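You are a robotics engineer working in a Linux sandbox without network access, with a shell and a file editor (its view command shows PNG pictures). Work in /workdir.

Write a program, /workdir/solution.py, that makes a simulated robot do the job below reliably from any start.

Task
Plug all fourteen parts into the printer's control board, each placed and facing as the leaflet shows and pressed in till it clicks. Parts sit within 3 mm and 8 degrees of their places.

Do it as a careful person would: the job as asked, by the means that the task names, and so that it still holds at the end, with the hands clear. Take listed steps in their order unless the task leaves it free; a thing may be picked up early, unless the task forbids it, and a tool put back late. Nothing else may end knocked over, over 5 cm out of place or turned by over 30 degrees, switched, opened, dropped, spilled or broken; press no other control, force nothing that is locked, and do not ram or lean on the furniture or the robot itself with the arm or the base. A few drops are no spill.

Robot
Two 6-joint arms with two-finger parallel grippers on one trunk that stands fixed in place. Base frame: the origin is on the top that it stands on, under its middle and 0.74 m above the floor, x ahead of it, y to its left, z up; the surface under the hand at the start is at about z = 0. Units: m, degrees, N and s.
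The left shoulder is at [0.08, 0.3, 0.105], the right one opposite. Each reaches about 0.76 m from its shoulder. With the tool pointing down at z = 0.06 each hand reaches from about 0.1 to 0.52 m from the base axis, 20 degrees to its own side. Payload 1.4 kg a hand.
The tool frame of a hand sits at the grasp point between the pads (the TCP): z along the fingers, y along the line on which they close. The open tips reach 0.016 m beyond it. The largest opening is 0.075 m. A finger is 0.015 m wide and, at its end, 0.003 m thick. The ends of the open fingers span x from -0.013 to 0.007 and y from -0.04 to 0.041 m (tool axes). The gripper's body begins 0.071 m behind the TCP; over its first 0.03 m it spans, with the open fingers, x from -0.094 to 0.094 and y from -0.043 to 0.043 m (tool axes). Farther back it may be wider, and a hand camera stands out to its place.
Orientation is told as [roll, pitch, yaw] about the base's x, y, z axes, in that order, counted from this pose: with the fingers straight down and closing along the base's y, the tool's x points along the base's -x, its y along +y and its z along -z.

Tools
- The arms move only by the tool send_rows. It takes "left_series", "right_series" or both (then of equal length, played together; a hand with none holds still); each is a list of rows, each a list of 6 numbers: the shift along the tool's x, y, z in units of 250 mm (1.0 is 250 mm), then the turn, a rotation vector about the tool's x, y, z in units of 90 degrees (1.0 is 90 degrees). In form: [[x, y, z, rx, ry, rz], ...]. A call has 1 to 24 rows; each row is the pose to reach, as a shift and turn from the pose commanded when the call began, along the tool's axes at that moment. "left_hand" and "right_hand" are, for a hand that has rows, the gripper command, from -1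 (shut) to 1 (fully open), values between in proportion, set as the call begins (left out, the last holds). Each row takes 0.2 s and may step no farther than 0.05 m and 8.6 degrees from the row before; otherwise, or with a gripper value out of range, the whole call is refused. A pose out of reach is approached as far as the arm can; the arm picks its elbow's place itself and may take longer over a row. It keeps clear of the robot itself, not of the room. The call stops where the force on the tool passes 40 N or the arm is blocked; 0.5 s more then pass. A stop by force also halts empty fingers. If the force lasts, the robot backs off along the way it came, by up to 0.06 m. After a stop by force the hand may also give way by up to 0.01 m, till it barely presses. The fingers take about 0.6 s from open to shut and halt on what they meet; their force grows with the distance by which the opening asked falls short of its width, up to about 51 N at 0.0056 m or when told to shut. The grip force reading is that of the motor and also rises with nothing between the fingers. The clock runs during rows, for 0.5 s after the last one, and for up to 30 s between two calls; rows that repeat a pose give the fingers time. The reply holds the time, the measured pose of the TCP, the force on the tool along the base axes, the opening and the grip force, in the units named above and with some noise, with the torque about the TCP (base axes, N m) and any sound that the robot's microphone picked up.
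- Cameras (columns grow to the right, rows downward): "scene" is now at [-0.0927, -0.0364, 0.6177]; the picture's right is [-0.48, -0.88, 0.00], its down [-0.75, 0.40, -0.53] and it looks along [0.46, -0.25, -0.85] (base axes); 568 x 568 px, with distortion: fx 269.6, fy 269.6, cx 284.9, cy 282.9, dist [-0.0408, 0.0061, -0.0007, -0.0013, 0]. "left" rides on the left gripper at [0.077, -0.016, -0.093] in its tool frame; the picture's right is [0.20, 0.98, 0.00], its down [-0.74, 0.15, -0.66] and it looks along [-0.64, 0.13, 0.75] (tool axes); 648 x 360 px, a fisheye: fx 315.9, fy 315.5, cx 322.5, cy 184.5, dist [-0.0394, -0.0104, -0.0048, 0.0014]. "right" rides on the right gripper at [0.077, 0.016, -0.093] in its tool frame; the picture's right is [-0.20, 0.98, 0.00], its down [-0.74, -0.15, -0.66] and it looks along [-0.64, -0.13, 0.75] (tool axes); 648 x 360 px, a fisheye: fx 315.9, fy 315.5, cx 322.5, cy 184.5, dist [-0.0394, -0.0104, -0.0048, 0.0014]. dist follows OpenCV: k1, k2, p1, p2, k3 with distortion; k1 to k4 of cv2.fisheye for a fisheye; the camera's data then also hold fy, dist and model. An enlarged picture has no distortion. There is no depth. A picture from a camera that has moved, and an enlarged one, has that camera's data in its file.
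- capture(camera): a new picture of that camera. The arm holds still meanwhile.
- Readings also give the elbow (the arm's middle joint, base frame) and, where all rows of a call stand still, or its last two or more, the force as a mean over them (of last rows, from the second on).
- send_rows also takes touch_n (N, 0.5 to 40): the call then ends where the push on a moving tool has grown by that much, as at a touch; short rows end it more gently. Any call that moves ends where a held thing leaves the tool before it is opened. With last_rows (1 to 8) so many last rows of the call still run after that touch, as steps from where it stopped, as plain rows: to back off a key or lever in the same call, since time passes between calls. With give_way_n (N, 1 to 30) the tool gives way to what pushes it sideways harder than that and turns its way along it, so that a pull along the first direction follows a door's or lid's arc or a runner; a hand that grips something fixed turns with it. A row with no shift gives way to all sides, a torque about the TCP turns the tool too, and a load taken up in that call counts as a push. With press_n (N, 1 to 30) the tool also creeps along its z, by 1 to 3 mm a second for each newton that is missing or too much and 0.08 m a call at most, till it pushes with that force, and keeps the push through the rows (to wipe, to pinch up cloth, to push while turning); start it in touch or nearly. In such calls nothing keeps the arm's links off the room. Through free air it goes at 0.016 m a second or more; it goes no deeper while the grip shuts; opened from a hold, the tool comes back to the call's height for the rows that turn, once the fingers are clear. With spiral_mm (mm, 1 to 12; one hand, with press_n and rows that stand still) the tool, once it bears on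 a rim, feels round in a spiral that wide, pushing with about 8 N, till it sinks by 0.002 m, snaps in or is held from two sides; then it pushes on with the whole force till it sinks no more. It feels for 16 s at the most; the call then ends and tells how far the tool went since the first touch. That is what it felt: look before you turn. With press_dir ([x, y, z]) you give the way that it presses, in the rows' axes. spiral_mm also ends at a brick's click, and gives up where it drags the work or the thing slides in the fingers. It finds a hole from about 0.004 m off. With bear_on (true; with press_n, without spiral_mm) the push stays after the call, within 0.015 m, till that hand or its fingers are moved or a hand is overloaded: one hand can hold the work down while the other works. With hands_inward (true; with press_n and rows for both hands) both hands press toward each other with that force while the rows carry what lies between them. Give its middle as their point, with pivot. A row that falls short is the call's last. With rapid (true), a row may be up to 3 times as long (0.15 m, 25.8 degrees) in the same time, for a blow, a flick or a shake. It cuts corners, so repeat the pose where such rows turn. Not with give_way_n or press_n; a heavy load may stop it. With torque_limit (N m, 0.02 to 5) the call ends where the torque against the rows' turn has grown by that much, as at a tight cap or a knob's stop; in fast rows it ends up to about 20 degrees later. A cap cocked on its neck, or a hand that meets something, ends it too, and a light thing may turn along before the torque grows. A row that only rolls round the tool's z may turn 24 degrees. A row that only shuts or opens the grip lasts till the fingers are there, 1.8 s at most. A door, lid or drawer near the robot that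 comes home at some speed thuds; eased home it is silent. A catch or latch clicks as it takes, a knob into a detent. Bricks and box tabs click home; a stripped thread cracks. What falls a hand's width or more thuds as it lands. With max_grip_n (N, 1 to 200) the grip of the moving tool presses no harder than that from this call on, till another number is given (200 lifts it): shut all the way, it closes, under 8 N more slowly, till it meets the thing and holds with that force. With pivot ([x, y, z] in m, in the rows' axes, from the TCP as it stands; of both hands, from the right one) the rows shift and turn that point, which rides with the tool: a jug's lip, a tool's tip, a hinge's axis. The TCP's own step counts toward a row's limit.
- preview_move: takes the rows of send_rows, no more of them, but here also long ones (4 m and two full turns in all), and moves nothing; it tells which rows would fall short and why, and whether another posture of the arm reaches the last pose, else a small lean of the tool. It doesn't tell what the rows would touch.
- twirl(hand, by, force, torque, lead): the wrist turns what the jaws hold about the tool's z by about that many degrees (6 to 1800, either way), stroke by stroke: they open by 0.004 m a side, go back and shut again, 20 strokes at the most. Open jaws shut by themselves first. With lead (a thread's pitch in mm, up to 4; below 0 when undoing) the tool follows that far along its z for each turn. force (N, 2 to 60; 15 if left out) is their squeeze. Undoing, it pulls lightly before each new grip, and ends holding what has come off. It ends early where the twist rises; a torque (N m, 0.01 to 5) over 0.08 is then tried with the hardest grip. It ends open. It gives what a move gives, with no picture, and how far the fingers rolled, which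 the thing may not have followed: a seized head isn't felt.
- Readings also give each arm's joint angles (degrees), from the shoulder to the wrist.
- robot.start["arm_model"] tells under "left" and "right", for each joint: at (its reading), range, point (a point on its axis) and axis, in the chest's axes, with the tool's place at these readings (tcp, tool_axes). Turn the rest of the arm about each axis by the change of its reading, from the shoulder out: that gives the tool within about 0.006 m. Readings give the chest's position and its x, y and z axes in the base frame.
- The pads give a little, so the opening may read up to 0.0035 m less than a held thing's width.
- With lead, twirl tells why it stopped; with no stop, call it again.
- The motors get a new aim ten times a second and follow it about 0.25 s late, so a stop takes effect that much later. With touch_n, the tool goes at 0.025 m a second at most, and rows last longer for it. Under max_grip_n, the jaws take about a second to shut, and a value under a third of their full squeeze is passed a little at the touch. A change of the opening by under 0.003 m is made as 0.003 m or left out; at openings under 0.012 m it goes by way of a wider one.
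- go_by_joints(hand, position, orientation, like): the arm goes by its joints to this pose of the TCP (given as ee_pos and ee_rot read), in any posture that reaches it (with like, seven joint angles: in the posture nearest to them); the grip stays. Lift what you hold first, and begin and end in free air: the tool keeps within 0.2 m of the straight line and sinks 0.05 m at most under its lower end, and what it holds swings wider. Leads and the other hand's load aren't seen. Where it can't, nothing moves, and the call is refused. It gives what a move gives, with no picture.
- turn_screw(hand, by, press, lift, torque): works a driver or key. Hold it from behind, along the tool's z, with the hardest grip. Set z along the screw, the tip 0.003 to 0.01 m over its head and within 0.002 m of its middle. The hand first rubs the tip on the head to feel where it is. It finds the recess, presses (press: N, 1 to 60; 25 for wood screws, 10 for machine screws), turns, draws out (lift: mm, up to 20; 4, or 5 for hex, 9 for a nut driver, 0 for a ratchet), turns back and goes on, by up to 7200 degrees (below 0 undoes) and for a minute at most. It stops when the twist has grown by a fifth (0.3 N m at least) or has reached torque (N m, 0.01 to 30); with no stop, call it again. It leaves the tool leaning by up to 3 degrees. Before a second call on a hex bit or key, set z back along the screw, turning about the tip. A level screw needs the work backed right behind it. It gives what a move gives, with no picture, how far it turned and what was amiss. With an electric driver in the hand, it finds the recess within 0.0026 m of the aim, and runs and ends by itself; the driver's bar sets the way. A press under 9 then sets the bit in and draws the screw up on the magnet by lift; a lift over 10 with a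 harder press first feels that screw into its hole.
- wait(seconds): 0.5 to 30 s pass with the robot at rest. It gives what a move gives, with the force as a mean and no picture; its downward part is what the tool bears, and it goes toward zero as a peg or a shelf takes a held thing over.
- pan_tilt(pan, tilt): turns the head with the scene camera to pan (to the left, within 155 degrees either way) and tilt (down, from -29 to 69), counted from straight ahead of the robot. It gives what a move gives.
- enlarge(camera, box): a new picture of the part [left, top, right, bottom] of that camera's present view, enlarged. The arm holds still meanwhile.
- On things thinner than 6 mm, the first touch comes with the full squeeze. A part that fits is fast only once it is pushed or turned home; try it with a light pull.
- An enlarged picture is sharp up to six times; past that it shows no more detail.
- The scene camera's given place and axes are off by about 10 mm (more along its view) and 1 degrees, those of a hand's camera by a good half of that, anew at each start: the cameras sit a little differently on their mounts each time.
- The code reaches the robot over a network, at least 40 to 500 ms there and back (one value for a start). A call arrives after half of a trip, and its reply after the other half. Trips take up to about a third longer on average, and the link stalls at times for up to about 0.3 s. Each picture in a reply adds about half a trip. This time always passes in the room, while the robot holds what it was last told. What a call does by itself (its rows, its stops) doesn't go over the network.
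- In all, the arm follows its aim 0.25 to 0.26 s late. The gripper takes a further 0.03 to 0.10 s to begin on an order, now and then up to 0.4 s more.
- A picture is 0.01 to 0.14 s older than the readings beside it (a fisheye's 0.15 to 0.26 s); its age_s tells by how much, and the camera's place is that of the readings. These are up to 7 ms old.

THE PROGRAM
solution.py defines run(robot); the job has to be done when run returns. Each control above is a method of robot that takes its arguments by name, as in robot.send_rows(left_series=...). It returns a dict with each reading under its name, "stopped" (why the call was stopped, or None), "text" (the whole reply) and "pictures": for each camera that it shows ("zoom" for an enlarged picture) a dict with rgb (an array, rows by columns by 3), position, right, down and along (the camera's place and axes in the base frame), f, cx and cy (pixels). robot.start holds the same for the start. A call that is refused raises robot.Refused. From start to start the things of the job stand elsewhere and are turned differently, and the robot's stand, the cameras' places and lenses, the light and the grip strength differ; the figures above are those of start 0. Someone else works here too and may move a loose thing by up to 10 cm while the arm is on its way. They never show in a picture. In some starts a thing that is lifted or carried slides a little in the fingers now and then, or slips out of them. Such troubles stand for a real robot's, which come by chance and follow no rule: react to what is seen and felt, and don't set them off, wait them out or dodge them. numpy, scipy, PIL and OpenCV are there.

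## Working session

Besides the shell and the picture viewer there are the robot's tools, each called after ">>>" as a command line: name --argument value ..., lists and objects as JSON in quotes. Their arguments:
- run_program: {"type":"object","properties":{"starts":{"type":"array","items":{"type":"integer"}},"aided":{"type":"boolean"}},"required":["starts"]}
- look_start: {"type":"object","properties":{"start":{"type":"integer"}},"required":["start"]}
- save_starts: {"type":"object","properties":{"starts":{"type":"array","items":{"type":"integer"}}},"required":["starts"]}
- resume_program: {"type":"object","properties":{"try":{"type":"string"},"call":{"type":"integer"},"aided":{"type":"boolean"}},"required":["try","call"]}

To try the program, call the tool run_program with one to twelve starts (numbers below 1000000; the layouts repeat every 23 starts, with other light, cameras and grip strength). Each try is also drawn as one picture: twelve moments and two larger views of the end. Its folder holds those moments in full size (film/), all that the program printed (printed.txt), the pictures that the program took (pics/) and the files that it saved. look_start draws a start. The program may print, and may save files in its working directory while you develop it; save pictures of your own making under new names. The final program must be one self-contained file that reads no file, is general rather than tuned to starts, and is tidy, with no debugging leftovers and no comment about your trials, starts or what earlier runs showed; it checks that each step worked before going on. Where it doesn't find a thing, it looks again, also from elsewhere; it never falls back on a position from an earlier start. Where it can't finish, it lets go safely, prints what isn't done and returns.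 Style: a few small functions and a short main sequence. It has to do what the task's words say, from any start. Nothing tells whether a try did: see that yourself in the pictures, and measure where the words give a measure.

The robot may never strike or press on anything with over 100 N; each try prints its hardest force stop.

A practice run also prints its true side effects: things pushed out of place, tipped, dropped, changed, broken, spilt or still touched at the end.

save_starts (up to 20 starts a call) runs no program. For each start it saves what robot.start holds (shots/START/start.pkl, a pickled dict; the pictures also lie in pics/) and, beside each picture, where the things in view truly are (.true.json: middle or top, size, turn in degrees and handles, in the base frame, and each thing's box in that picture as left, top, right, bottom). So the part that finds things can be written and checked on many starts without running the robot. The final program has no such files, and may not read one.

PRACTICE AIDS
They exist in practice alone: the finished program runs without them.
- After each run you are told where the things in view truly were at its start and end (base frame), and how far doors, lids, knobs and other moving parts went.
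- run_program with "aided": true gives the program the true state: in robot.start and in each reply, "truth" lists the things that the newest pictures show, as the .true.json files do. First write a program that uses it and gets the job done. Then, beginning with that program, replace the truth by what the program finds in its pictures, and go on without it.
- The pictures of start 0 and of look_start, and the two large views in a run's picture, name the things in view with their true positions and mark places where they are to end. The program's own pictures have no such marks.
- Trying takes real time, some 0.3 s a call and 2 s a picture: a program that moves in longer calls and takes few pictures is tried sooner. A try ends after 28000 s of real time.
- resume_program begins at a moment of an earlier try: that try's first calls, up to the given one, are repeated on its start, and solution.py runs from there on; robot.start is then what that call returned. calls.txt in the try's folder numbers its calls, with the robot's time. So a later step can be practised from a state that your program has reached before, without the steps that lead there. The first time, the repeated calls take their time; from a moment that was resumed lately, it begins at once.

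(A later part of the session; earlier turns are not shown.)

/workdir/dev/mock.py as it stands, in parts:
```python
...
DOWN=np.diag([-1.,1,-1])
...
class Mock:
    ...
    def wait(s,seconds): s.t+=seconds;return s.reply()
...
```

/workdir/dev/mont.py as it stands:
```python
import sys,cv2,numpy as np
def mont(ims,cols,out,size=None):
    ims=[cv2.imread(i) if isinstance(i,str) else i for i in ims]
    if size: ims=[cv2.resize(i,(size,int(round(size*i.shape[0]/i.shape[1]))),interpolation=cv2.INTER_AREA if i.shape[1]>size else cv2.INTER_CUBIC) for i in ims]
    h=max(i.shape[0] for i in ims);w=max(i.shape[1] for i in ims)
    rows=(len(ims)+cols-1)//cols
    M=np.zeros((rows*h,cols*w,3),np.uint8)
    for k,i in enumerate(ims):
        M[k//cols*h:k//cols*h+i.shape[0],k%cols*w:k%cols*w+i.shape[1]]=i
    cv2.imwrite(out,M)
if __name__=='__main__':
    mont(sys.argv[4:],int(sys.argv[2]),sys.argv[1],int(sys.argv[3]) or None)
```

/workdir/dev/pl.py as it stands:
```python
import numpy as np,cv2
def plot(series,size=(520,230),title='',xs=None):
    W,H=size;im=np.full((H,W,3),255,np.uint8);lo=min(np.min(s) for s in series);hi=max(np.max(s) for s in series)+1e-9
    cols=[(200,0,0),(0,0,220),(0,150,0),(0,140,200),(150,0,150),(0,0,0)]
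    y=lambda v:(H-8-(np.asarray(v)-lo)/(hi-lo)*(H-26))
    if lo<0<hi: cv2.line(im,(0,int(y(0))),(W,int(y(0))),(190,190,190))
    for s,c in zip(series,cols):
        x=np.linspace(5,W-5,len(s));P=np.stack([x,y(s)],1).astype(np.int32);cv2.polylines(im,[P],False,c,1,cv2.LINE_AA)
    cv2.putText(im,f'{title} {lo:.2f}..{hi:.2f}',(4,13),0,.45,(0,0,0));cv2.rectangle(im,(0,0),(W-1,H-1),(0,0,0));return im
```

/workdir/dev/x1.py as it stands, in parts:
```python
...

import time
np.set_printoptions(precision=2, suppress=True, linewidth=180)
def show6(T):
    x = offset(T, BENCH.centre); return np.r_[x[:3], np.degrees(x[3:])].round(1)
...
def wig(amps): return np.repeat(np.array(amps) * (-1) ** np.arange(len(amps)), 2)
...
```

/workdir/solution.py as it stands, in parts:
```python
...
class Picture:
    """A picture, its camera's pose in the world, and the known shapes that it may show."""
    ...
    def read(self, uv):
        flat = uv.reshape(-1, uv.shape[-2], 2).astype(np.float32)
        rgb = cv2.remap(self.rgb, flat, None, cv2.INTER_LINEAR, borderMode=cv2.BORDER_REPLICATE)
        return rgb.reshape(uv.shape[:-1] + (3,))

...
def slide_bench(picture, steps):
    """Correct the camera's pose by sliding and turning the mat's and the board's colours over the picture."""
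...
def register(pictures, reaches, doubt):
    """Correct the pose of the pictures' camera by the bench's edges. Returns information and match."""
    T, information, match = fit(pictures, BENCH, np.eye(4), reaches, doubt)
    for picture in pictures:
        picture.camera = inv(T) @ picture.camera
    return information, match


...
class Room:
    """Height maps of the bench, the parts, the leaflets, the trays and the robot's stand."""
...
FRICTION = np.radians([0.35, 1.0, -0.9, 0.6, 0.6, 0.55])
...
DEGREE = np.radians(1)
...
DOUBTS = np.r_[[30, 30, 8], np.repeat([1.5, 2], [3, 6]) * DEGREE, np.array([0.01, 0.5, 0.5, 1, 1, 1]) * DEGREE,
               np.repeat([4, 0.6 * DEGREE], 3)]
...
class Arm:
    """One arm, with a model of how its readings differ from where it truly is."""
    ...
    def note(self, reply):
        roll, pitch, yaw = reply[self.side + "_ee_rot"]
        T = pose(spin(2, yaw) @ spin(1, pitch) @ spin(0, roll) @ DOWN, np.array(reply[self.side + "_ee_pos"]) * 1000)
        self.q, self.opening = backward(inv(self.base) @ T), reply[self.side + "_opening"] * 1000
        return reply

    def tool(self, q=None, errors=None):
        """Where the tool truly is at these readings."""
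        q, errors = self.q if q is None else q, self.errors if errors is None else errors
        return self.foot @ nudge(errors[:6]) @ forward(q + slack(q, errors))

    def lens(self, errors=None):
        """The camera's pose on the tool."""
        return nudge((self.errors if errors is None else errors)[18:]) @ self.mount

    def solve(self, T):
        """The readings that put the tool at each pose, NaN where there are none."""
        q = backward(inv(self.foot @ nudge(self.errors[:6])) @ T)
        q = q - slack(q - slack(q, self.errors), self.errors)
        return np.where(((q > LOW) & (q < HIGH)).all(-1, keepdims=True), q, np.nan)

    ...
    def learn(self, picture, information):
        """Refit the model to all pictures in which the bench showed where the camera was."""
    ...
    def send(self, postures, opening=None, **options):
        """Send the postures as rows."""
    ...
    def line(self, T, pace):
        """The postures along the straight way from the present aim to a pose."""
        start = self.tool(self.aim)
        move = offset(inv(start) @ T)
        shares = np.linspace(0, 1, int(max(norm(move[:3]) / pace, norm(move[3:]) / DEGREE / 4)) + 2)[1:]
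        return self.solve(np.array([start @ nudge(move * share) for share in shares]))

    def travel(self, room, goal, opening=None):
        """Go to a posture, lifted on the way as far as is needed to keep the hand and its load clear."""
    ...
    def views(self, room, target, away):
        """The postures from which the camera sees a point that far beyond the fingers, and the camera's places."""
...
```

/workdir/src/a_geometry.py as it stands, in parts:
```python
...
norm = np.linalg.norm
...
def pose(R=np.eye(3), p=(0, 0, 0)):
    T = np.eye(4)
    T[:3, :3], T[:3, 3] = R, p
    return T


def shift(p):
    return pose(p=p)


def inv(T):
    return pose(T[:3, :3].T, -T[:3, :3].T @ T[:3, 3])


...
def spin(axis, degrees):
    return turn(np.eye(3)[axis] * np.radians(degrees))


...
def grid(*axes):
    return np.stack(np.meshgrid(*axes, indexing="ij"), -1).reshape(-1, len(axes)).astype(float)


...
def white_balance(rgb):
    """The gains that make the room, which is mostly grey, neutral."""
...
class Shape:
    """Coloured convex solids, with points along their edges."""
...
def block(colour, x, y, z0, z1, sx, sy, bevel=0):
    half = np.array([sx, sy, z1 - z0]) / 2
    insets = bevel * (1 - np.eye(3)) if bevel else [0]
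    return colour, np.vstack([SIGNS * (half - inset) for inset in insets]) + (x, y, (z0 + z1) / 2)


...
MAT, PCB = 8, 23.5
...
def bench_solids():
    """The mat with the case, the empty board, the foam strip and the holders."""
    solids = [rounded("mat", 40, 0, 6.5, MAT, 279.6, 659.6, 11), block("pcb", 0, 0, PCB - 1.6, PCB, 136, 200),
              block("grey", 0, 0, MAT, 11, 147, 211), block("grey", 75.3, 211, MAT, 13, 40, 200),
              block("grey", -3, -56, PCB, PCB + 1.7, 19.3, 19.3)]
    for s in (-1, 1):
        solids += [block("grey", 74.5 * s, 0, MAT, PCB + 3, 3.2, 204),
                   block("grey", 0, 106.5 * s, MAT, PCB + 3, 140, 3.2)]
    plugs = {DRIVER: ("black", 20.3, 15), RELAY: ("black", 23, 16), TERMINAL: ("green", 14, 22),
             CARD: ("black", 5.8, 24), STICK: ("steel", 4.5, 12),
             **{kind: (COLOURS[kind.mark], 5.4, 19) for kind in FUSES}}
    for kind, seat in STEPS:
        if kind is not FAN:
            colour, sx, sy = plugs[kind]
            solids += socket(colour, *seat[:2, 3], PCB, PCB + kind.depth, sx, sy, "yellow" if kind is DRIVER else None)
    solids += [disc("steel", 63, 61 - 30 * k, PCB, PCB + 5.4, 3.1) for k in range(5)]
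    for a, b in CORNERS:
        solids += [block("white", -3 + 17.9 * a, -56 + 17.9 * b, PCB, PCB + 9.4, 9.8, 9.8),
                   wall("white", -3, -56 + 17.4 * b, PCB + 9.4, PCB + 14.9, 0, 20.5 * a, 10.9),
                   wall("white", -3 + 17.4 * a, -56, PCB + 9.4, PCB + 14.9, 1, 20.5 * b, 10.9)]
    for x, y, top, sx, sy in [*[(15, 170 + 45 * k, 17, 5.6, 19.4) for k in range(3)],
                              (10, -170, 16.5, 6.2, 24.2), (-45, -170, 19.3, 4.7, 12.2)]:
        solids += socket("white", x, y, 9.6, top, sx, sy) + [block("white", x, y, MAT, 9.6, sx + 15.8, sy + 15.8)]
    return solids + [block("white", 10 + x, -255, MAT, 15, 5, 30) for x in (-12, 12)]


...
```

>>> run_program --starts '[1,3]'

```text
start 1: the program ran to its end; ended at 464 s after 138 calls; force stops 0; side effects: none; picture: runs/013_start1/film.png
truly, at the start (base frame, m): stepper driver middle [0.288, -0.04, 0.016], turned 102.0 degrees; stepper driver middle [0.3, -0.095, 0.018], turned -168.0 degrees; stepper driver middle [0.237, -0.153, 0.016], turned 165.0 degrees; stepper driver middle [0.241, -0.482, 0.016], turned 24.0 degrees; stepper driver middle [0.271, -0.156, 0.02], turned 99.0 degrees; red blade fuse middle [0.43, -0.168, 0.011], turned -112.0 degrees; blue blade fuse middle [0.374, -0.085, 0.011], turned -145.0 degrees; yellow blade fuse middle [0.404, -0.324, 0.011], turned 43.0 degrees; terminal block middle [0.112, -0.248, 0.007], turned 86.0 degrees; terminal block middle [0.211, -0.074, 0.015], turned -122.0 degrees; heater relay middle [0.279, -0.559, 0.016], turned -125.0 degrees; wireless card middle [0.268, -0.52, 0.027], turned -90.0 degrees; firmware stick middle [0.213, -0.52, 0.031], turned -90.0 degrees; board fan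 middle [0.268, -0.605, 0.02], turned -90.0 degrees; drop off tray middle [0.458, 0.27, 0.03], turned -90.0 degrees; electronics board middle [0.298, -0.35, 0.01], turned -90.0 degrees
truly, at the end (base frame, m): stepper driver middle [0.288, -0.041, 0.016], turned 102.0 degrees; stepper driver middle [0.3, -0.095, 0.018], turned -168.0 degrees; stepper driver middle [0.237, -0.153, 0.016], turned 165.0 degrees; stepper driver middle [0.241, -0.482, 0.016], turned 24.0 degrees; stepper driver middle [0.271, -0.156, 0.02], turned 99.0 degrees; red blade fuse middle [0.43, -0.168, 0.011], turned -112.0 degrees; blue blade fuse middle [0.374, -0.085, 0.011], turned -145.0 degrees; yellow blade fuse middle [0.404, -0.324, 0.011], turned 43.0 degrees; terminal block middle [0.112, -0.248, 0.007], turned 86.0 degrees; terminal block middle [0.211, -0.074, 0.015], turned -122.0 degrees; heater relay middle [0.279, -0.559, 0.016], turned -125.0 degrees; wireless card middle [0.268, -0.52, 0.027], turned -90.0 degrees; firmware stick middle [0.213, -0.52, 0.031], turned -90.0 degrees; board fan middle [0.268, -0.605, 0.02], turned -90.0 degrees; drop off tray middle [0.458, 0.27, 0.03], turned -90.0 degrees; control board case middle [0.258, -0.35, 0.023], turned -90.0 degrees
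.01 -0.03  0.06] None
16 [ 1.19 -1.39 -3.13] [0.5, -0.3, 0.1] [0.02, 0.01, -0.01] [-0.11  0.42  0.15  0.1   0.06  0.  ] None
19 [ 0.31 -1.4  -6.6 ] [-0.7, 1.2, -0.7] [0.02, -0.02, 0.0] [ 0.07  0.33  0.18 -0.02 -0.04  0.18] None
22 [ 0.97 -1.72 -8.93] [0.1, 0.0, 1.2] [0.02, -0.07, 0.01] [ 0.02  0.38  0.29 -0.05 -0.08  0.12] None
25 [ 1.14 -1.6  -9.12] [0.2, 0.3, 3.1] [0.05, 0.07, 0.0] [-0.05  0.7   0.52 -0.51 -0.03  0.06] None
28 [ 1.05 -1.69 -9.23] [1.4, -0.8, 4.6] [0.07, -0.04, 0.0] [-0.03  0.94  0.88 -1.12 -0.04  0.07] None
press 10 2.6000000000000227 [  1.49  -2.18 -10.27] time: 453.0
left_ee_pos: [0.3976, 0.294, 0.1174]
left_ee_rot: [-0.7, 0.2, 0.3]
left_ft_force: [1.1, 0.4, 0.8]
left_mean force: [-0.12, -0.19, 0.01]
left_ft_torque: [-0.02, -0.01, -0.01]
left_opening: 0.075
left_gripper_force: 0.1
left_joint angles: [0.5, 24.8, 0.0, 76.1, 79.4, 89.3, 0.8]
left_elbow: [0.1909, 0.2989, 0.3448]
right_ee_pos: [0.1912, -0.6281, 0.0266]
right_ee_rot: [-3.7, -2.5, 1.6]
right_ft_force: [0.4, -1.1, 11.9]
right_mean force: [0.56, -0.31, 5.72]
right_ft_torque: [0.23, 0.06, 0.0]
right_opening: 0.0
right_gripper_force: 45.5
right_joint angles: [-62.1, 20.9, 0.0, 102.2, 52.5, 89.4, -63.6]
right_elbow: [0.1131, -0.4009, 0.3519]
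right joints allow a turn about the tool's z of: [190.0, -50.0]
chest position: [-0.0, 0.0, 0.1051]
chest axes: [[1.0, 0.0, 0.0001], [0.0, 1.0, -0.0002], [-0.0001, 0.0002, 1.0]]
head pan, tilt: [-30.0, 50.6]
after [  1.4   -2.27 -10.37] [1.5, -1.6, 12.9]
press 25 2.599999999999966 [  0.97  -2.05 -11.89] time: 457.4
left_ee_pos: [0.3976, 0.294, 0.1174]
left_ee_rot: [-0.7, 0.2, 0.3]
left_ft_force: [0.1, 0.4, -0.6]
left_mean force: [-0.09, 0.0, -0.13]
left_ft_torque: [0.02, -0.04, -0.01]
left_opening: 0.075
left_gripper_force: 0.1
left_joint angles: [0.5, 24.8, 0.0, 76.1, 79.4, 89.3, 0.8]
left_elbow: [0.1909, 0.2989, 0.3448]
right_ee_pos: [0.1909, -0.628, 0.0248]
right_ee_rot: [-4.6, -1.4, 1.7]
right_ft_force: [2.7, 1.6, 25.9]
right_mean force: [2.23, 0.91, 21.57]
right_ft_torque: [0.36, 0.19, 0.04]
right_opening: 0.0
right_gripper_force: 46.0
right_joint angles: [-61.5, 20.8, 0.0, 103.0, 51.4, 90.8, -63.2]
right_elbow: [0.114, -0.3999, 0.3519]
right joints allow a turn about the tool's z of: [190.0, -50.0]
chest position: [-0.0, 0.0, 0.1051]
chest axes: [[1.0, 0.0, 0.0002], [0.0, 1.0, -0.0005], [-0.0002, 0.0005, 1.0]]
head pan, tilt: [-30.0, 50.6]
after [  0.97  -2.05 -11.89] [2.1, 2.3, 25.8]
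aim error [  1.42   1.95 -48.59] [0. 0. 0. 0. 0. 0.]

start 3: the program crashed; ended at 205 s after 57 calls; force stops 0; side effects: none; picture: runs/013_start3/film.png
truly, at the start (base frame, m): stepper driver middle [0.179, 0.155, 0.016], turned 116.0 degrees; stepper driver middle [0.389, 0.143, 0.016], turned -101.0 degrees; stepper driver middle [0.406, -0.09, 0.016], turned -141.0 degrees; stepper driver middle [0.42, 0.021, 0.016], turned 60.0 degrees; stepper driver middle [0.373, -0.151, 0.016], turned -140.0 degrees; red blade fuse middle [0.361, -0.068, 0.011], turned -12.0 degrees; blue blade fuse middle [0.301, 0.136, 0.011], turned -167.0 degrees; yellow blade fuse middle [0.28, -0.022, 0.011], turned -18.0 degrees; terminal block middle [0.118, -0.187, 0.007], turned 36.0 degrees; terminal block middle [0.144, -0.253, 0.007], turned 18.0 degrees; heater relay middle [0.372, -0.289, 0.016], turned -47.0 degrees; wireless card middle [0.268, -0.32, 0.027], turned -90.0 degrees; firmware stick middle [0.213, -0.32, 0.031], turned -90.0 degrees; board fan middle [0.268, -0.405, 0.02], turned -90.0 degrees; site model leaflet middle [0.572, -0.375, 0.133], turned -90.0 degrees; drop off tray middle [0.458, 0.47, 0.03], turned -90.0 degrees
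truly, at the end (base frame, m): stepper driver middle [0.179, 0.155, 0.016], turned 116.0 degrees; stepper driver middle [0.389, 0.143, 0.016], turned -101.0 degrees; stepper driver middle [0.406, -0.09, 0.016], turned -141.0 degrees; stepper driver middle [0.42, 0.021, 0.016], turned 60.0 degrees; red blade fuse middle [0.361, -0.068, 0.011], turned -12.0 degrees; blue blade fuse middle [0.301, 0.136, 0.011], turned -167.0 degrees; yellow blade fuse middle [0.28, -0.022, 0.011], turned -18.0 degrees; terminal block middle [0.118, -0.187, 0.007], turned 36.0 degrees; terminal block middle [0.144, -0.253, 0.007], turned 18.0 degrees; heater relay middle [0.372, -0.289, 0.016], turned -47.0 degrees; wireless card middle [0.268, -0.32, 0.027], turned -90.0 degrees; firmware stick middle [0.213, -0.32, 0.031], turned -90.0 degrees; board fan middle [0.268, -0.405, 0.02], turned -90.0 degrees; control board case middle [0.258, -0.15, 0.023], turned -90.0 degrees; electronics board middle [0.298, -0.15, 0.01], turned -90.0 degrees; drop off tray middle [0.458, 0.47, 0.03], turned -90.0 degrees
 29.   82.    9. -105.] match 0.53 miss [ 7.4  0.1 -3.2 -0.4  0.1 -0.5] after [ 0.2  0.2 -0.3  0.   0.  -0.3] 0.1
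[  66.   13.   20.   82.  -36. -112.] match 0.48 miss [-1.6 -4.2 -1.6 -1.  -0.4 -0. ] after [-0.  -0.5 -0.7 -0.1 -0.1 -0. ] 0.1
[  71.  -44.   65.   29.  -13. -107.] match 0.54 miss [-1.3 -4.5 -6.7 -0.6  0.1 -0.1] after [-0.1  0.1 -1.   0.1  0.  -0.1] 0.1
[-56. -36.  56.  73.  43.  25.] match 0.51 miss [ 1.4 -1.5  0.8 -0.1 -0.1 -0.1] after [ 0.3 -0.2 -0.   0.   0.1 -0.1] 0.1
[-12. -64.  67.  45.  13. 105.] match 0.54 miss [ 2.7  1.4 -0.4  0.1 -0.1 -0.1] after [ 0.9  1.1 -0.4  0.   0.2 -0.1] 0.1
[ 51. -18.  33.  57.  -7. 109.] match 0.48 miss [-2.  -2.9 -2.4 -0.3  0.8 -0.4] after [-0.5 -2.  -1.5 -0.2  0.5 -0.3] 0.2
[ -6.  12.  19.  83.  36. 112.] match 0.49 miss [ 0.1  0.2 -0.4  0.7 -0.2 -0.9] after [ 0.  -0.1 -0.2  0.6 -0.1 -0.8] 0.1
[[15.58 -0.26  0.19  0.34 -0.68 -0.25]
 [-0.44  0.21  1.36  0.66 -0.39 -1.3 ]
 [-0.   -0.01 -0.28  1.29  0.32  0.19]
 [-2.09  4.96  4.34  0.25 -0.41 -0.19]]
time 45.4
a hover [ 0.09 -0.97  0.7 ] [1.13 1.91 1.58] down [ 1.57 -0.58  0.82] [-0.43 -0.75  2.09] [-0.1   0.54  2.29]
b hover [0.14 0.22 0.43] [0.48 0.72 1.02] down [0.93 1.13 1.12] [0.44 1.05 0.82] [-0.41 -0.15 -1.6 ]
c hover [-0.07 -0.14 -0.04] [0.36 0.72 0.77] down [0.09 0.33 1.09] [ 0.18 -0.15  1.4 ] [1.61 1.02 0.72]
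d hover [ 0.03 -0.08 -0.31] [0.37 0.63 1.19] down [-0.21  0.04  1.09] [ 0.06 -0.07  2.47] [-0.33 -0.94  2.29]
e hover [0.46 0.18 0.23] [1.26 1.23 0.62] down [1.49 1.42 2.39] [-1.13 -0.55  3.66] [-0.43  0.03  1.67]
ff hover [-0.65 -0.6  -0.32] [1.52 1.79 1.29] down [ 1.67  0.91 -0.3 ] [-0.27 -1.35 -1.22] [0.5  1.21 0.09]
Traceback (most recent call last):
  File "solution.py", line 798, in run
    q = arm.solve(T); arm.travel(room, q, 0); G = shift((0, 0, -30)) @ T
                      ~~~~~~~~~~^^^^^^^^^^^^
  File "solution.py", line 737, in travel
    ways = [steps([self.aim, *[raised(self.aim, lift)] * 2, *[raised(goal, lift)] * 2, goal])
            ~~~~~^^^^^^^^^^^^^^^^^^^^^^^^^^^^^^^^^^^^^^^^^^^^^^^^^^^^^^^^^^^^^^^^^^^^^^^^^^^^
  File "solution.py", line 641, in steps
    rows += list(np.linspace(a, b, int(size * 20) + 2)[1:])
                                   ~~~^^^^^^^^^^^
ValueError: cannot convert float NaN to integer
```

```bash
cd /workdir; grep -v -E '^(left_|right_|chest|head|right joints)' runs/013_start1/printed.txt | cut -c1-170; head -3 runs/013_start3/printed.txt; ls -la --time-style=full-iso runs/013_start*/{printed.txt,cal1.jpg,cal9.jpg}; python3 dev/mont.py /tmp/a.png 3 640 runs/013_start1/cal?.jpg
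```

```text
[-14.  14.   3.  83.   0.   0.] match 0.46 miss [-1.1 -1.2  6.3  0.3 -0.5 -0.2] after [-0.  0.  0.  0.  0.  0.] 0.1
[-80.   7.  21.  79.  36. -25.] match 0.47 miss [-1.2 -3.4 -8.7 -3.1 -0.2  1.5] after [ 0.5  0.2 -2.4 -0.3 -0.5  0.5] 0.1
[ -30.  -44.   49.   64.   -4. -107.] match 0.43 miss [ 8.9 -0.8 11.9  0.1 -0.9  1.5] after [-0.3 -0.   0.4  0.1  0.1  0.6] 0.1
[  39.   -1.   24.   82.  -15. -107.] match 0.51 miss [12.8  7.9 11.6 -1.4  0.4  3.2] after [ 5.4  2.1  6.9 -1.6 -0.1  2.1] 0.1
[ 63. -42.  61.  55. -40. -56.] match 0.48 miss [-6.4 -3.1 -9.3 -0.5 -1.  -0.4] after [-0.4  0.4 -0.9 -0.5 -1.4 -0.3] 0.1
[ 62.   8.  27.  85. -33.  18.] match 0.47 miss [-3.5 -2.7 -3.9 -2.7  0.3  0.7] after [ 0.9 -0.2 -1.7 -1.1 -0.5  1. ] 0.1
[ -2. -63.  61.  54.   1.  88.] match 0.15 miss [11.2 -4.   3.1 -1.6 -2.4  0.4] after [ 2.9 -2.7 -3.1 -0.8 -1.5  0.8] 0.1
[-72.  14.  19.  84.  34. 105.] match 0.41 miss [ -8.4   4.8 -13.2   0.1   1.9   1.2] after [-4.9  3.3 -9.6  0.9  1.2  0.5] 0.1
[-97. -58.  64.  59.  37.  70.] match 0.55 miss [ 1.8 -3.7 -5.9  1.2 -0.1 -1.1] after [ 0.5 -1.8 -2.8  0.7 -0.4 -0.6] 0.1
[[ 2.68 -2.1   3.08  0.29 -1.08  0.26]
 [ 0.46 -0.54  1.94 -0.21 -1.75  2.21]
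 [ 0.    0.71 -0.01  2.24 -1.85  0.19]
 [-3.65  2.87 -0.74 -0.96 -0.49  0.13]]
time 43.0
a hover [-0.27 -0.33 -0.22] [0.68 0.9  0.71] down [-1.06  0.25  0.45] [ 0.78 -0.3   1.28] [0.67 0.38 0.99]
b hover [-0.15  0.26 -0.16] [0.13 0.34 0.25] down [-0.31  0.15  0.63] [0.42 0.28 0.72] [0.48 0.16 1.39]
c hover [ 0.13 -0.29  0.33] [0.41 0.36 1.17] down [ 0.6 -0.2  0.7] [ 0.82 -0.15  2.39] [ 0.07 -0.51  1.52]
d hover [0.03 0.12 0.11] [0.16 0.24 0.94] down [-1.43  0.6   2.53] [-1.14  0.41  1.74] [-0.01  0.07  0.91]
e hover [-0.13  0.1   0.2 ] [0.61 0.47 0.45] down [ 0.83 -0.52  1.99] [ 1.94 -0.23  2.27] [ 1.03 -0.53  1.3 ]
ff hover [ 0.12 -0.22 -0.1 ] [1.1  0.52 0.73] down [-0.36 -0.32  0.05] [ 0.32 -1.35  0.02] [-0.24 -0.29 -1.16]
a hover [-0.06 -0.34 -0.08] [0.34 0.53 0.64] down [-0.75 -1.5   2.31] [-0.26 -1.13  0.9 ] [ 0.23 -1.04  0.82]
b hover [ 0.25  0.45 -0.03] [0.39 0.58 0.61] down [-0.17 -1.17  0.74] [-0.27 -1.24  1.53] [-0.75 -0.43  0.76]
c hover [-0.13 -0.03 -0.13] [0.69 0.45 0.34] down [-0.67 -1.15  1.93] [-0.17 -0.04  1.49] [ 0.11 -0.23  2.5 ]
d hover [ 0.09 -0.05 -0.25] [0.56 0.86 0.19] down [-0.67 -0.71  3.42] [-1.17 -2.03  2.93] [-0.49 -1.51  4.35]
e hover [-0.26 -0.27 -0.23] [0.39 0.45 1.09] down [-0.57 -1.03  2.23] [0.29 0.41 1.21] [ 0.39 -0.14  3.13]
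ff hover [ 0.26 -0.03  0.42] [0.28 0.29 0.24] down [-0.46  0.15  1.09] [-0.26 -0.08 -0.09] [-0.28 -0.08  0.29]
4 [1.24 1.09 7.86] [3.1, -0.9, 1.1] [0.01, 0.07, -0.01] [-0.2   0.07  0.39 -0.26 -0.04 -0.1 ] None
7 [2.   0.45 6.11] [1.3, -0.3, 1.1] [0.03, 0.04, 0.0] [-0.12  0.26  0.47 -0.22  0.01 -0.13] None
10 [0.36 0.79 2.63] [-2.7, 0.4, -1.0] [-0.03, -0.01, 0.01] [-0.1   0.47  0.02 -0.1  -0.07 -0.11] None
13 [ 1.72  0.35 -0.23] [0.0, -0.4, 0.2] [-0.03, 0.04, 0.01] [-0.1   0.3   0.33 -0.13  0.01 -0.11] None
16 [ 0.99  0.6  -4.35] [-0.1, -0.9, -0.8] [0.0, -0.01, -0.02] [-0.09  0.19  0.19 -0.08 -0.06 -0.1 ] None
19 [ 1.47 -0.05 -6.08] [1.2, -0.3, 0.8] [-0.02, 0.03, 0.03] [-0.02  0.36  0.29 -0.14  0.01 -0.13] None
22 [ 1.38  0.54 -7.55] [2.1, -0.2, 1.7] [0.03, 0.01, 0.02] [-0.1   0.26  0.76 -0.83 -0.04 -0.11] None
25 [ 1.24  0.46 -7.84] [0.1, 0.4, 2.6] [0.02, 0.02, 0.01] [-0.07  0.59  0.95 -1.25 -0.05 -0.18] None
28 [ 1.34  0.56 -7.94] [-0.1, 0.4, 4.4] [0.03, 0.03, 0.01] [-0.1   0.83  1.31 -1.86 -0.06 -0.11] None
press 10 2.599999999999966 [ 3.29  0.03 -8.88] time: 401.4
after [ 3.19  0.03 -8.97] [2.8, -0.3, 12.7]
press 25 2.6000000000000227 [  2.8    0.64 -10.73] time: 405.8
after [  2.8    0.64 -10.73] [1.6, 0.1, 25.1]
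aim error [ -1.92   1.61 -46.82] [0. 0. 0. 0. 0. 0.]
4 [ 1.53 -0.86  6.55] [1.8, -3.6, 0.4] [0.04, 0.0, 0.0] [-0.11  0.01  0.17  0.13 -0.11  0.01] None
7 [ 1.29 -0.61  4.38] [-1.3, 1.5, 0.1] [0.0, 0.0, 0.0] [-0.11  0.21  0.08  0.11 -0.07 -0.  ] None
10 [ 1.27 -1.45  2.91] [0.7, -0.8, -0.1] [0.02, 0.02, 0.01] [-0.05  0.36  0.26 -0.   -0.08  0.06] None
13 [ 1.35 -1.75 -1.07] [-0.6, -0.3, 0.0] [0.03, -0.05, -0.01] [-0.06  0.12  0.36  0.01 -0.03  0.06] None
16 [ 1.19 -1.39 -3.13] [0.5, -0.3, 0.1] [0.02, 0.01, -0.01] [-0.11  0.42  0.15  0.1   0.06  0.  ] None
19 [ 0.31 -1.4  -6.6 ] [-0.7, 1.2, -0.7] [0.02, -0.02, 0.0] [ 0.07  0.33  0.18 -0.02 -0.04  0.18] None
22 [ 0.97 -1.72 -8.93] [0.1, 0.0, 1.2] [0.02, -0.07, 0.01] [ 0.02  0.38  0.29 -0.05 -0.08  0.12] None
25 [ 1.14 -1.6  -9.12] [0.2, 0.3, 3.1] [0.05, 0.07, 0.0] [-0.05  0.7   0.52 -0.51 -0.03  0.06] None
28 [ 1.05 -1.69 -9.23] [1.4, -0.8, 4.6] [0.07, -0.04, 0.0] [-0.03  0.94  0.88 -1.12 -0.04  0.07] None
press 10 2.6000000000000227 [  1.49  -2.18 -10.27] time: 453.0
after [  1.4   -2.27 -10.37] [1.5, -1.6, 12.9]
press 25 2.599999999999966 [  0.97  -2.05 -11.89] time: 457.4
after [  0.97  -2.05 -11.89] [2.1, 2.3, 25.8]
aim error [  1.42   1.95 -48.59] [0. 0. 0. 0. 0. 0.]
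[30. 14.  0. 77.  1.  0.] match 0.48 miss [-11.9   4.    4.4   0.8   0.3  -0.4] after [-0. -0.  0.  0.  0. -0.] 0.1
[ 78. -22.  51.  71. -42. -15.] match 0.42 miss [-3.3  7.9  6.4  0.9 -0.  -0.2] after [ 0. -0. -0. -0.  0. -0.] 0.1
[  15.  -19.   29.   82.    9. -105.] match 0.53 miss [ 7.4  0.1 -3.2 -0.4  0.1 -0.5] after [ 0.2  0.2 -0.3  0.   0.  -0.3] 0.1
-rw-r--r-- 1 agent agent 253188 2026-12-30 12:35:39.137762861 +0000 runs/013_start1/cal1.jpg
-rw-r--r-- 1 agent agent 227694 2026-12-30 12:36:09.706626113 +0000 runs/013_start1/cal9.jpg
-rw-r--r-- 1 agent agent   8334 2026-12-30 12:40:00.391776100 +0000 runs/013_start1/printed.txt
-rw-r--r-- 1 agent agent 254687 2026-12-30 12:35:39.217762865 +0000 runs/013_start3/cal1.jpg
-rw-r--r-- 1 agent agent 241581 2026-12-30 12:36:10.503630110 +0000 runs/013_start3/cal9.jpg
-rw-r--r-- 1 agent agent   2746 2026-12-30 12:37:27.037768019 +0000 runs/013_start3/printed.txt
```

View /tmp/a.png

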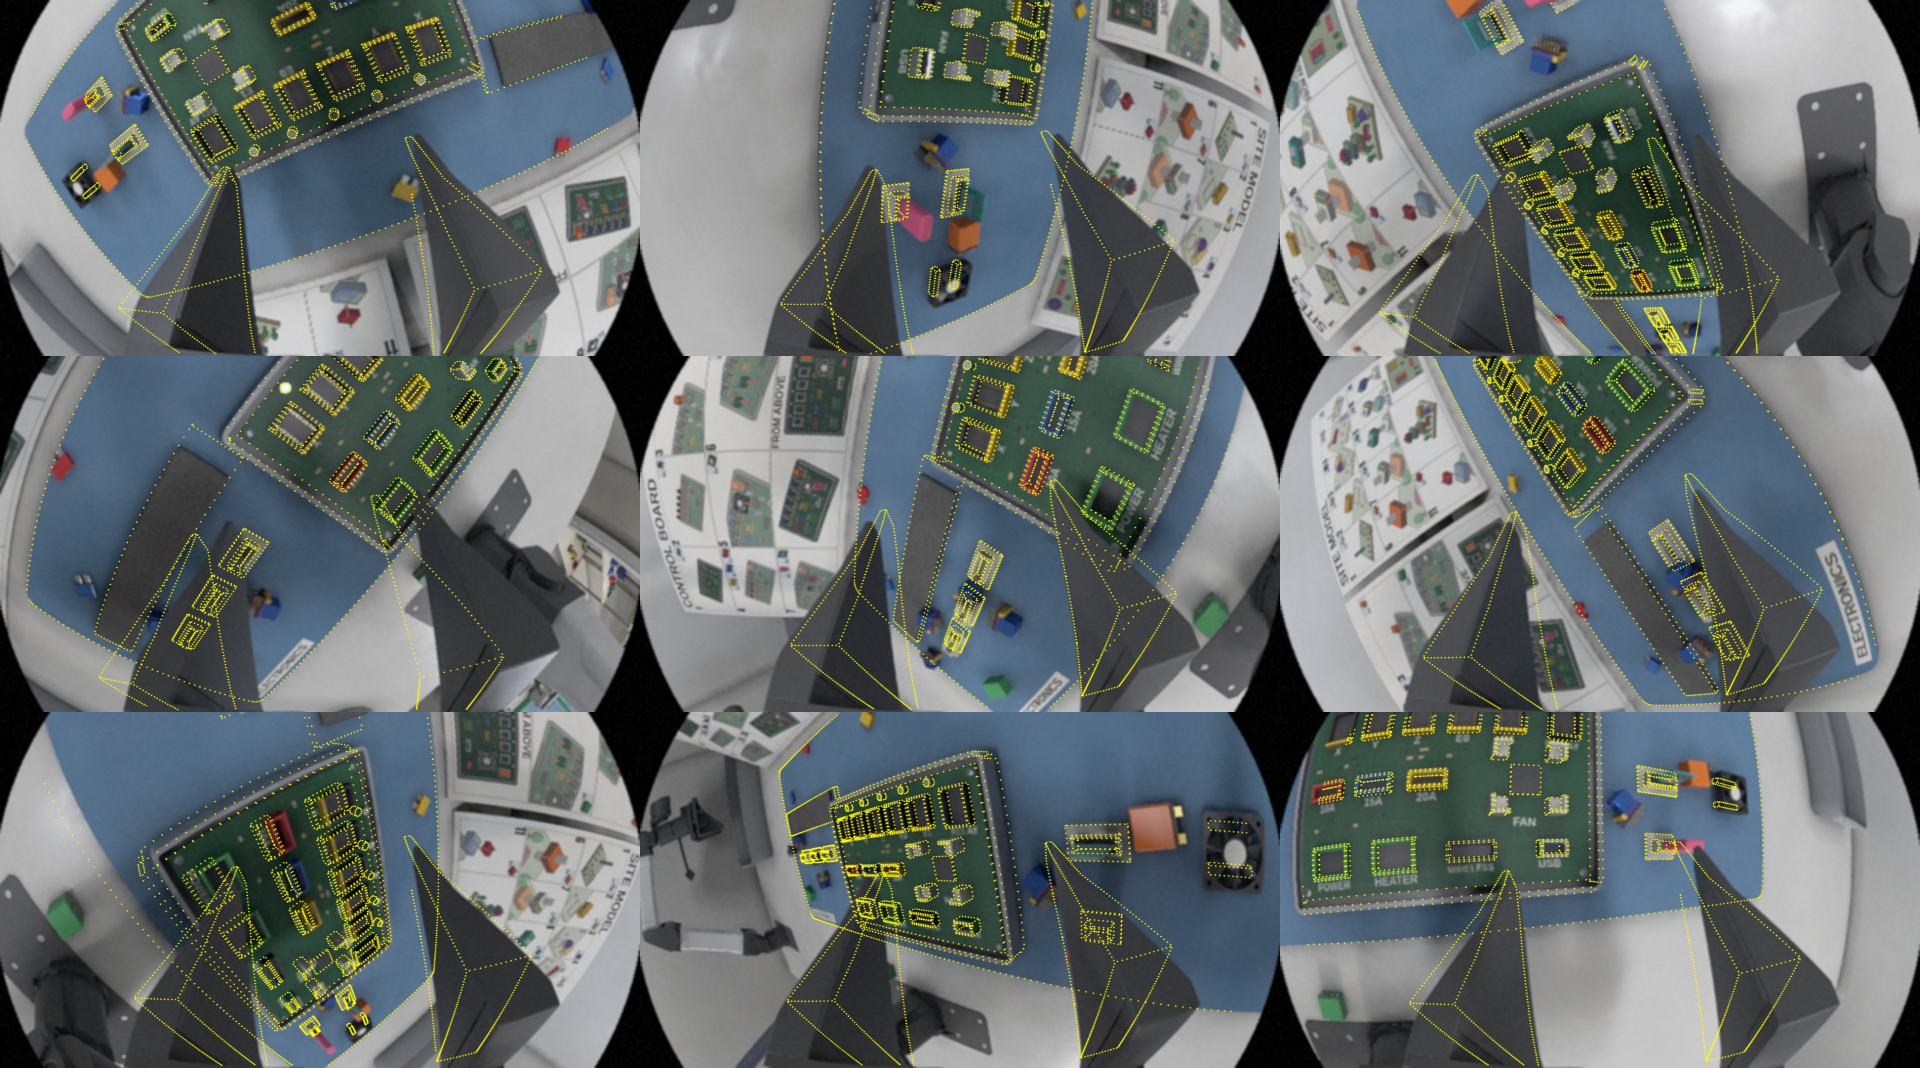

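```bash
cd /workdir; cat dev/e4.py; cat dev/a4.py; head -c 1500 runs/010_start0/printed.txt; ls runs/010_start0
```

```text
np.set_printoptions(precision=2,suppress=True,linewidth=200)
def run(robot):
    a=Arm(robot,'right');rng=np.random.default_rng(0);B=pose(p=[60,-300,0]);log=[]
    for T in (pose(DOWN,[330,-300,95]),pose(rot_of([0,0,80]),[220,-290,90]),pose(rot_of([20,-25,20]),[400,-130,80])):
        r=a.take(robot.go_by_joints(hand='right',position=list(T[:3,3]/1000),orientation=list(eul_of(T))));print(r['text'][:200])
        cmd=T;q0=ik(inv(B)@T);log.append((0,q0,ik(inv(B)@a.T),a.F,a.q))
        amp=np.radians([1.5,1.5,1.5,3,3,3]);per=np.array([22,17,27,19,24,15])
        for k in range(1,56):
            q=q0+amp*np.sin(2*np.pi*k/per);N=B@fk(q);D=inv(cmd)@N
            r=a.take(robot.send_rows(right_series=[list(np.r_[D[:3,3]/250,vec(D)/(np.pi/2)])]*2));cmd=N
            log.append((k,q,ik(inv(B)@a.T),a.F,a.q))
            if r['stopped']: print(r['stopped'])
    pickle.dump(log,open('log.pkl','wb'))
from pl import *
from mont import mont
import pickle
L=pickle.load(open('../runs/010_start0/log.pkl','rb'));ims=[]
for j in range(6):
    for s in range(3):
        l=L[56*s:56*s+56];c=np.degrees([x[1][j] for x in l]);m=np.degrees([x[2][j] for x in l])
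        ims.append(plot([c-c[0],m-c[0],c-m],title=f'J{j} pose{s} lag {np.min(c-m):.2f} {np.max(c-m):.2f}'))
mont(ims,3,'/tmp/a.png')
time: 1.2
left_ee_pos: [0.3974, 0.2942, 0.1174]
left_ee_rot: [-0.6, 0.2, 0.3]
left_ft_force: [-0.3, -0.2, 0.9]
left_ft_torque: [0.0, -0.01, 0.02]
left_opening: 0.075
left_gripper_force: 0.2
left_joint
time: 66.8
left_ee_pos: [0.3973, 0.2943, 0.1174]
left_ee_rot: [-0.6, 0.2, 0.4]
left_ft_force: [1.2, 0.3, -0.2]
left_ft_torque: [0.0, -0.01, -0.02]
left_opening: 0.075
left_gripper_force: 0.0
left_join
time: 132.2
left_ee_pos: [0.3973, 0.2944, 0.1174]
left_ee_rot: [-0.6, 0.2, 0.4]
left_ft_force: [0.6, 0.2, -0.3]
left_ft_torque: [-0.01, 0.05, 0.02]
left_opening: 0.075
left_gripper_force: 0.0
left_joi
calls.txt
film
film.png
log.pkl
pics
printed.txt
solution.py
```

```bash
cd /workdir/dev; python3 a4.py
```

```text
(no output)
```

View /tmp/a.png

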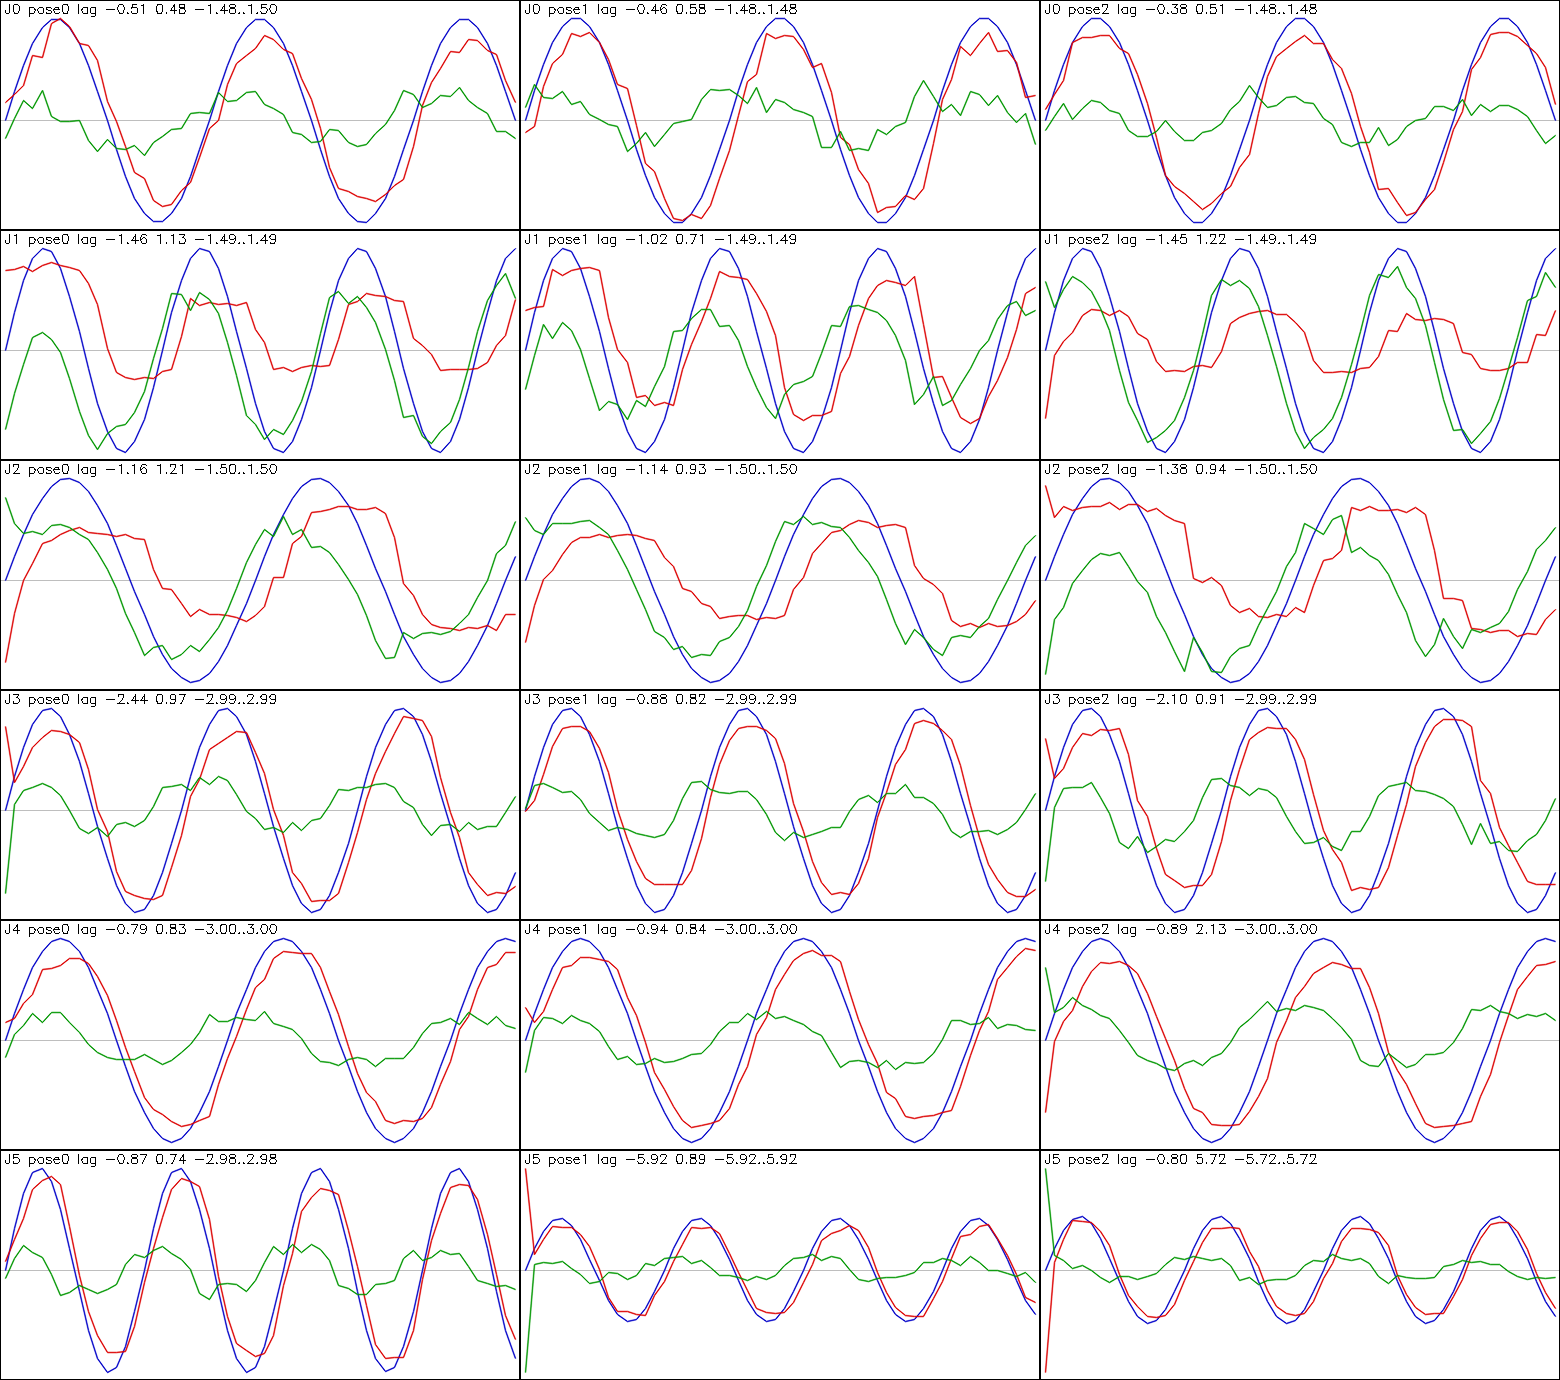

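```bash
cd /workdir; python3 - <<'E'
s=open('dev/x1.py').read()
head=s[s.index('import time'):s.index('def run(robot)')]
open('dev/hooks0.py','w').write('\n\n'+head)
open('dev/x2.py','w').write('''
import pickle
def run(robot):
    scene = robot.start["pictures"]["scene"]
    picture = Picture(scene, white_balance(scene["rgb"]))
    picture.camera = shift((-280, 260, 0)) @ picture.told
    slide_bench(picture, (45, 15, 5))
    origin = (picture.told @ inv(picture.camera))[:3, 3] * [1, 1, 0]
    arm = Arm(robot, "right", origin); log = []; K = []
    settle = np.r_[wig(np.linspace(1.8, .6, 11)), 0, 0]
    room = Room(origin, [(Shape([block("grey", 40, 0, 0, 55, 300, 700)]), np.eye(4))])
    options = np.vstack([arm.views(room, np.array([x, y, 56.0]), 65)[0] for x, y in grid((-30, 40), (-60, 0, 60))])
    options = options[(arm.tool(options) @ arm.lens())[:, 2, 2] < -0.7]
    chosen = [options[norm(options - [options[:, 0].mean(), 0, 0, 1.4, 0, 0], axis=1).argmin()]]
    while len(chosen) < 13:
        chosen.append(options[norm((options[:, None] - chosen) * [1, 1, 1, 1, 1, 0.6], axis=2).min(1).argmax()])
    while chosen:
        k = np.argmin([abs(q - arm.q).max() for q in chosen]) if arm.sightings else 0
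        q0 = arm.q; arm.travel(room, chosen.pop(k), 75); out = []; E = np.eye(4)
        for mode in range(3):
            if mode == 1: r = arm.note(robot.wait(seconds=.6))
            if mode == 2: r = arm.send(arm.aim + settle[:, None] * FRICTION)
            if mode: K.append((arm.aim, arm.q, r['right_ft_force'], r['right_ft_torque']))
            picture = arm.picture([]); before = picture.camera; picture.things[1] = (picture.things[1][0], picture.things[1][1])
            if mode == 0: slide_bench(picture, (12, 4))
            else: picture.camera = E @ before
            information, match = register([picture], (12, 8, 5, 3, 2, 1, 1), (15, 4)); E = picture.camera @ inv(before)
            log.append(dict(mode=mode, q=arm.q, q0=q0, aim=arm.aim, camera=picture.camera, information=information, match=match)); out.append(show6(inv(E)))
        arm.learn(picture, information)
        print(np.degrees(arm.q).round(), 'match %.2f' % match, *out, 'after', show6(arm.tool() @ arm.lens() @ inv(picture.camera)))
    print((arm.errors / np.where(DOUBTS > 1, 1, DEGREE)).reshape(4, 6))
    room = Room(origin, []); touch = []
    for xy, yaw in (((0, 20), 0), ((-65, 0), 80), ((25, -20), -80)):
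        T = pose(spin(2, yaw) @ DOWN, (xy[0] + 18 * (xy[0] == 0), xy[1], PCB + 15.7 + 8)); arm.travel(room, arm.solve(shift((0, 0, 30)) @ T), 0)
        arm.send(np.r_[arm.line(T, 10), arm.solve(T) + settle[:, None] * FRICTION]); out = []
        for dz in (12, 16, 20, 30, 45):
            q = arm.solve(shift((0, 0, -dz)) @ T); r = arm.send(q + np.r_[wig([1.3, 1.1, .8, .6]), 0][:, None] * FRICTION)
            K.append((q, arm.q, r['right_ft_force'], r['right_ft_torque'])); arm.aim = q
            out.append((round(float(arm.tool()[2, 3] - PCB - 15.7), 1), r['right_ft_force'][2], r['stopped'])); touch.append((dz, arm.q))
        print(out); arm.send(arm.line(shift((0, 0, 30)) @ T, 10))
    pickle.dump(dict(log=log, K=K, touch=touch, foot=arm.foot, mount=arm.mount), open('log.pkl', 'wb'))
''')
E
sed -i 's/block("grey", 75.3, 211, MAT, 13, 40, 200)/block("grey", 75.3, 215, MAT, 13, 40, 190)/' src/a_geometry.py
cat src/[a-y]_*.py dev/hooks0.py dev/x2.py > solution.py; for s in 1 3 2; do python3 dev/mock.py $s | tail -2| cut -c1-150; done
```

```text
[(-4.0, -0.4, None), (-8.0, -0.4, None), (-12.0, -0.4, None), (-22.0, -0.4, None), (-37.0, -0.4, None)]
mock time 197.50000000000006 calls 68 pics 39
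[(-4.0, 0.6, None), (-8.0, 0.6, None), (-12.0, 0.6, None), (-22.0, 0.6, None), (-37.0, 0.6, None)]
mock time 193.20000000000005 calls 67 pics 39
[(-4.0, -1.3, None), (-8.0, -1.3, None), (-12.0, -1.3, None), (-22.0, -1.3, None), (-37.0, -1.3, None)]
mock time 193.00000000000003 calls 67 pics 39
```

```bash
cd /workdir; sed -i 's/(((0, 20), 0), ((-65, 0), 80), ((25, -20), -80))/(((-25, 60), 0), ((-23, 0), 85), ((17, 20), -85))/; s/xy\[0\] + 18 \* (xy\[0\] == 0), xy\[1\]/*xy/' dev/x2.py; cat src/[a-y]_*.py dev/hooks0.py dev/x2.py > solution.py; for s in 1 3 2; do python3 dev/mock.py $s | tail -1| cut -c1-150; done
```

```text
mock time 200.80000000000007 calls 69 pics 39
mock time 193.80000000000004 calls 67 pics 39
mock time 193.20000000000005 calls 67 pics 39
```

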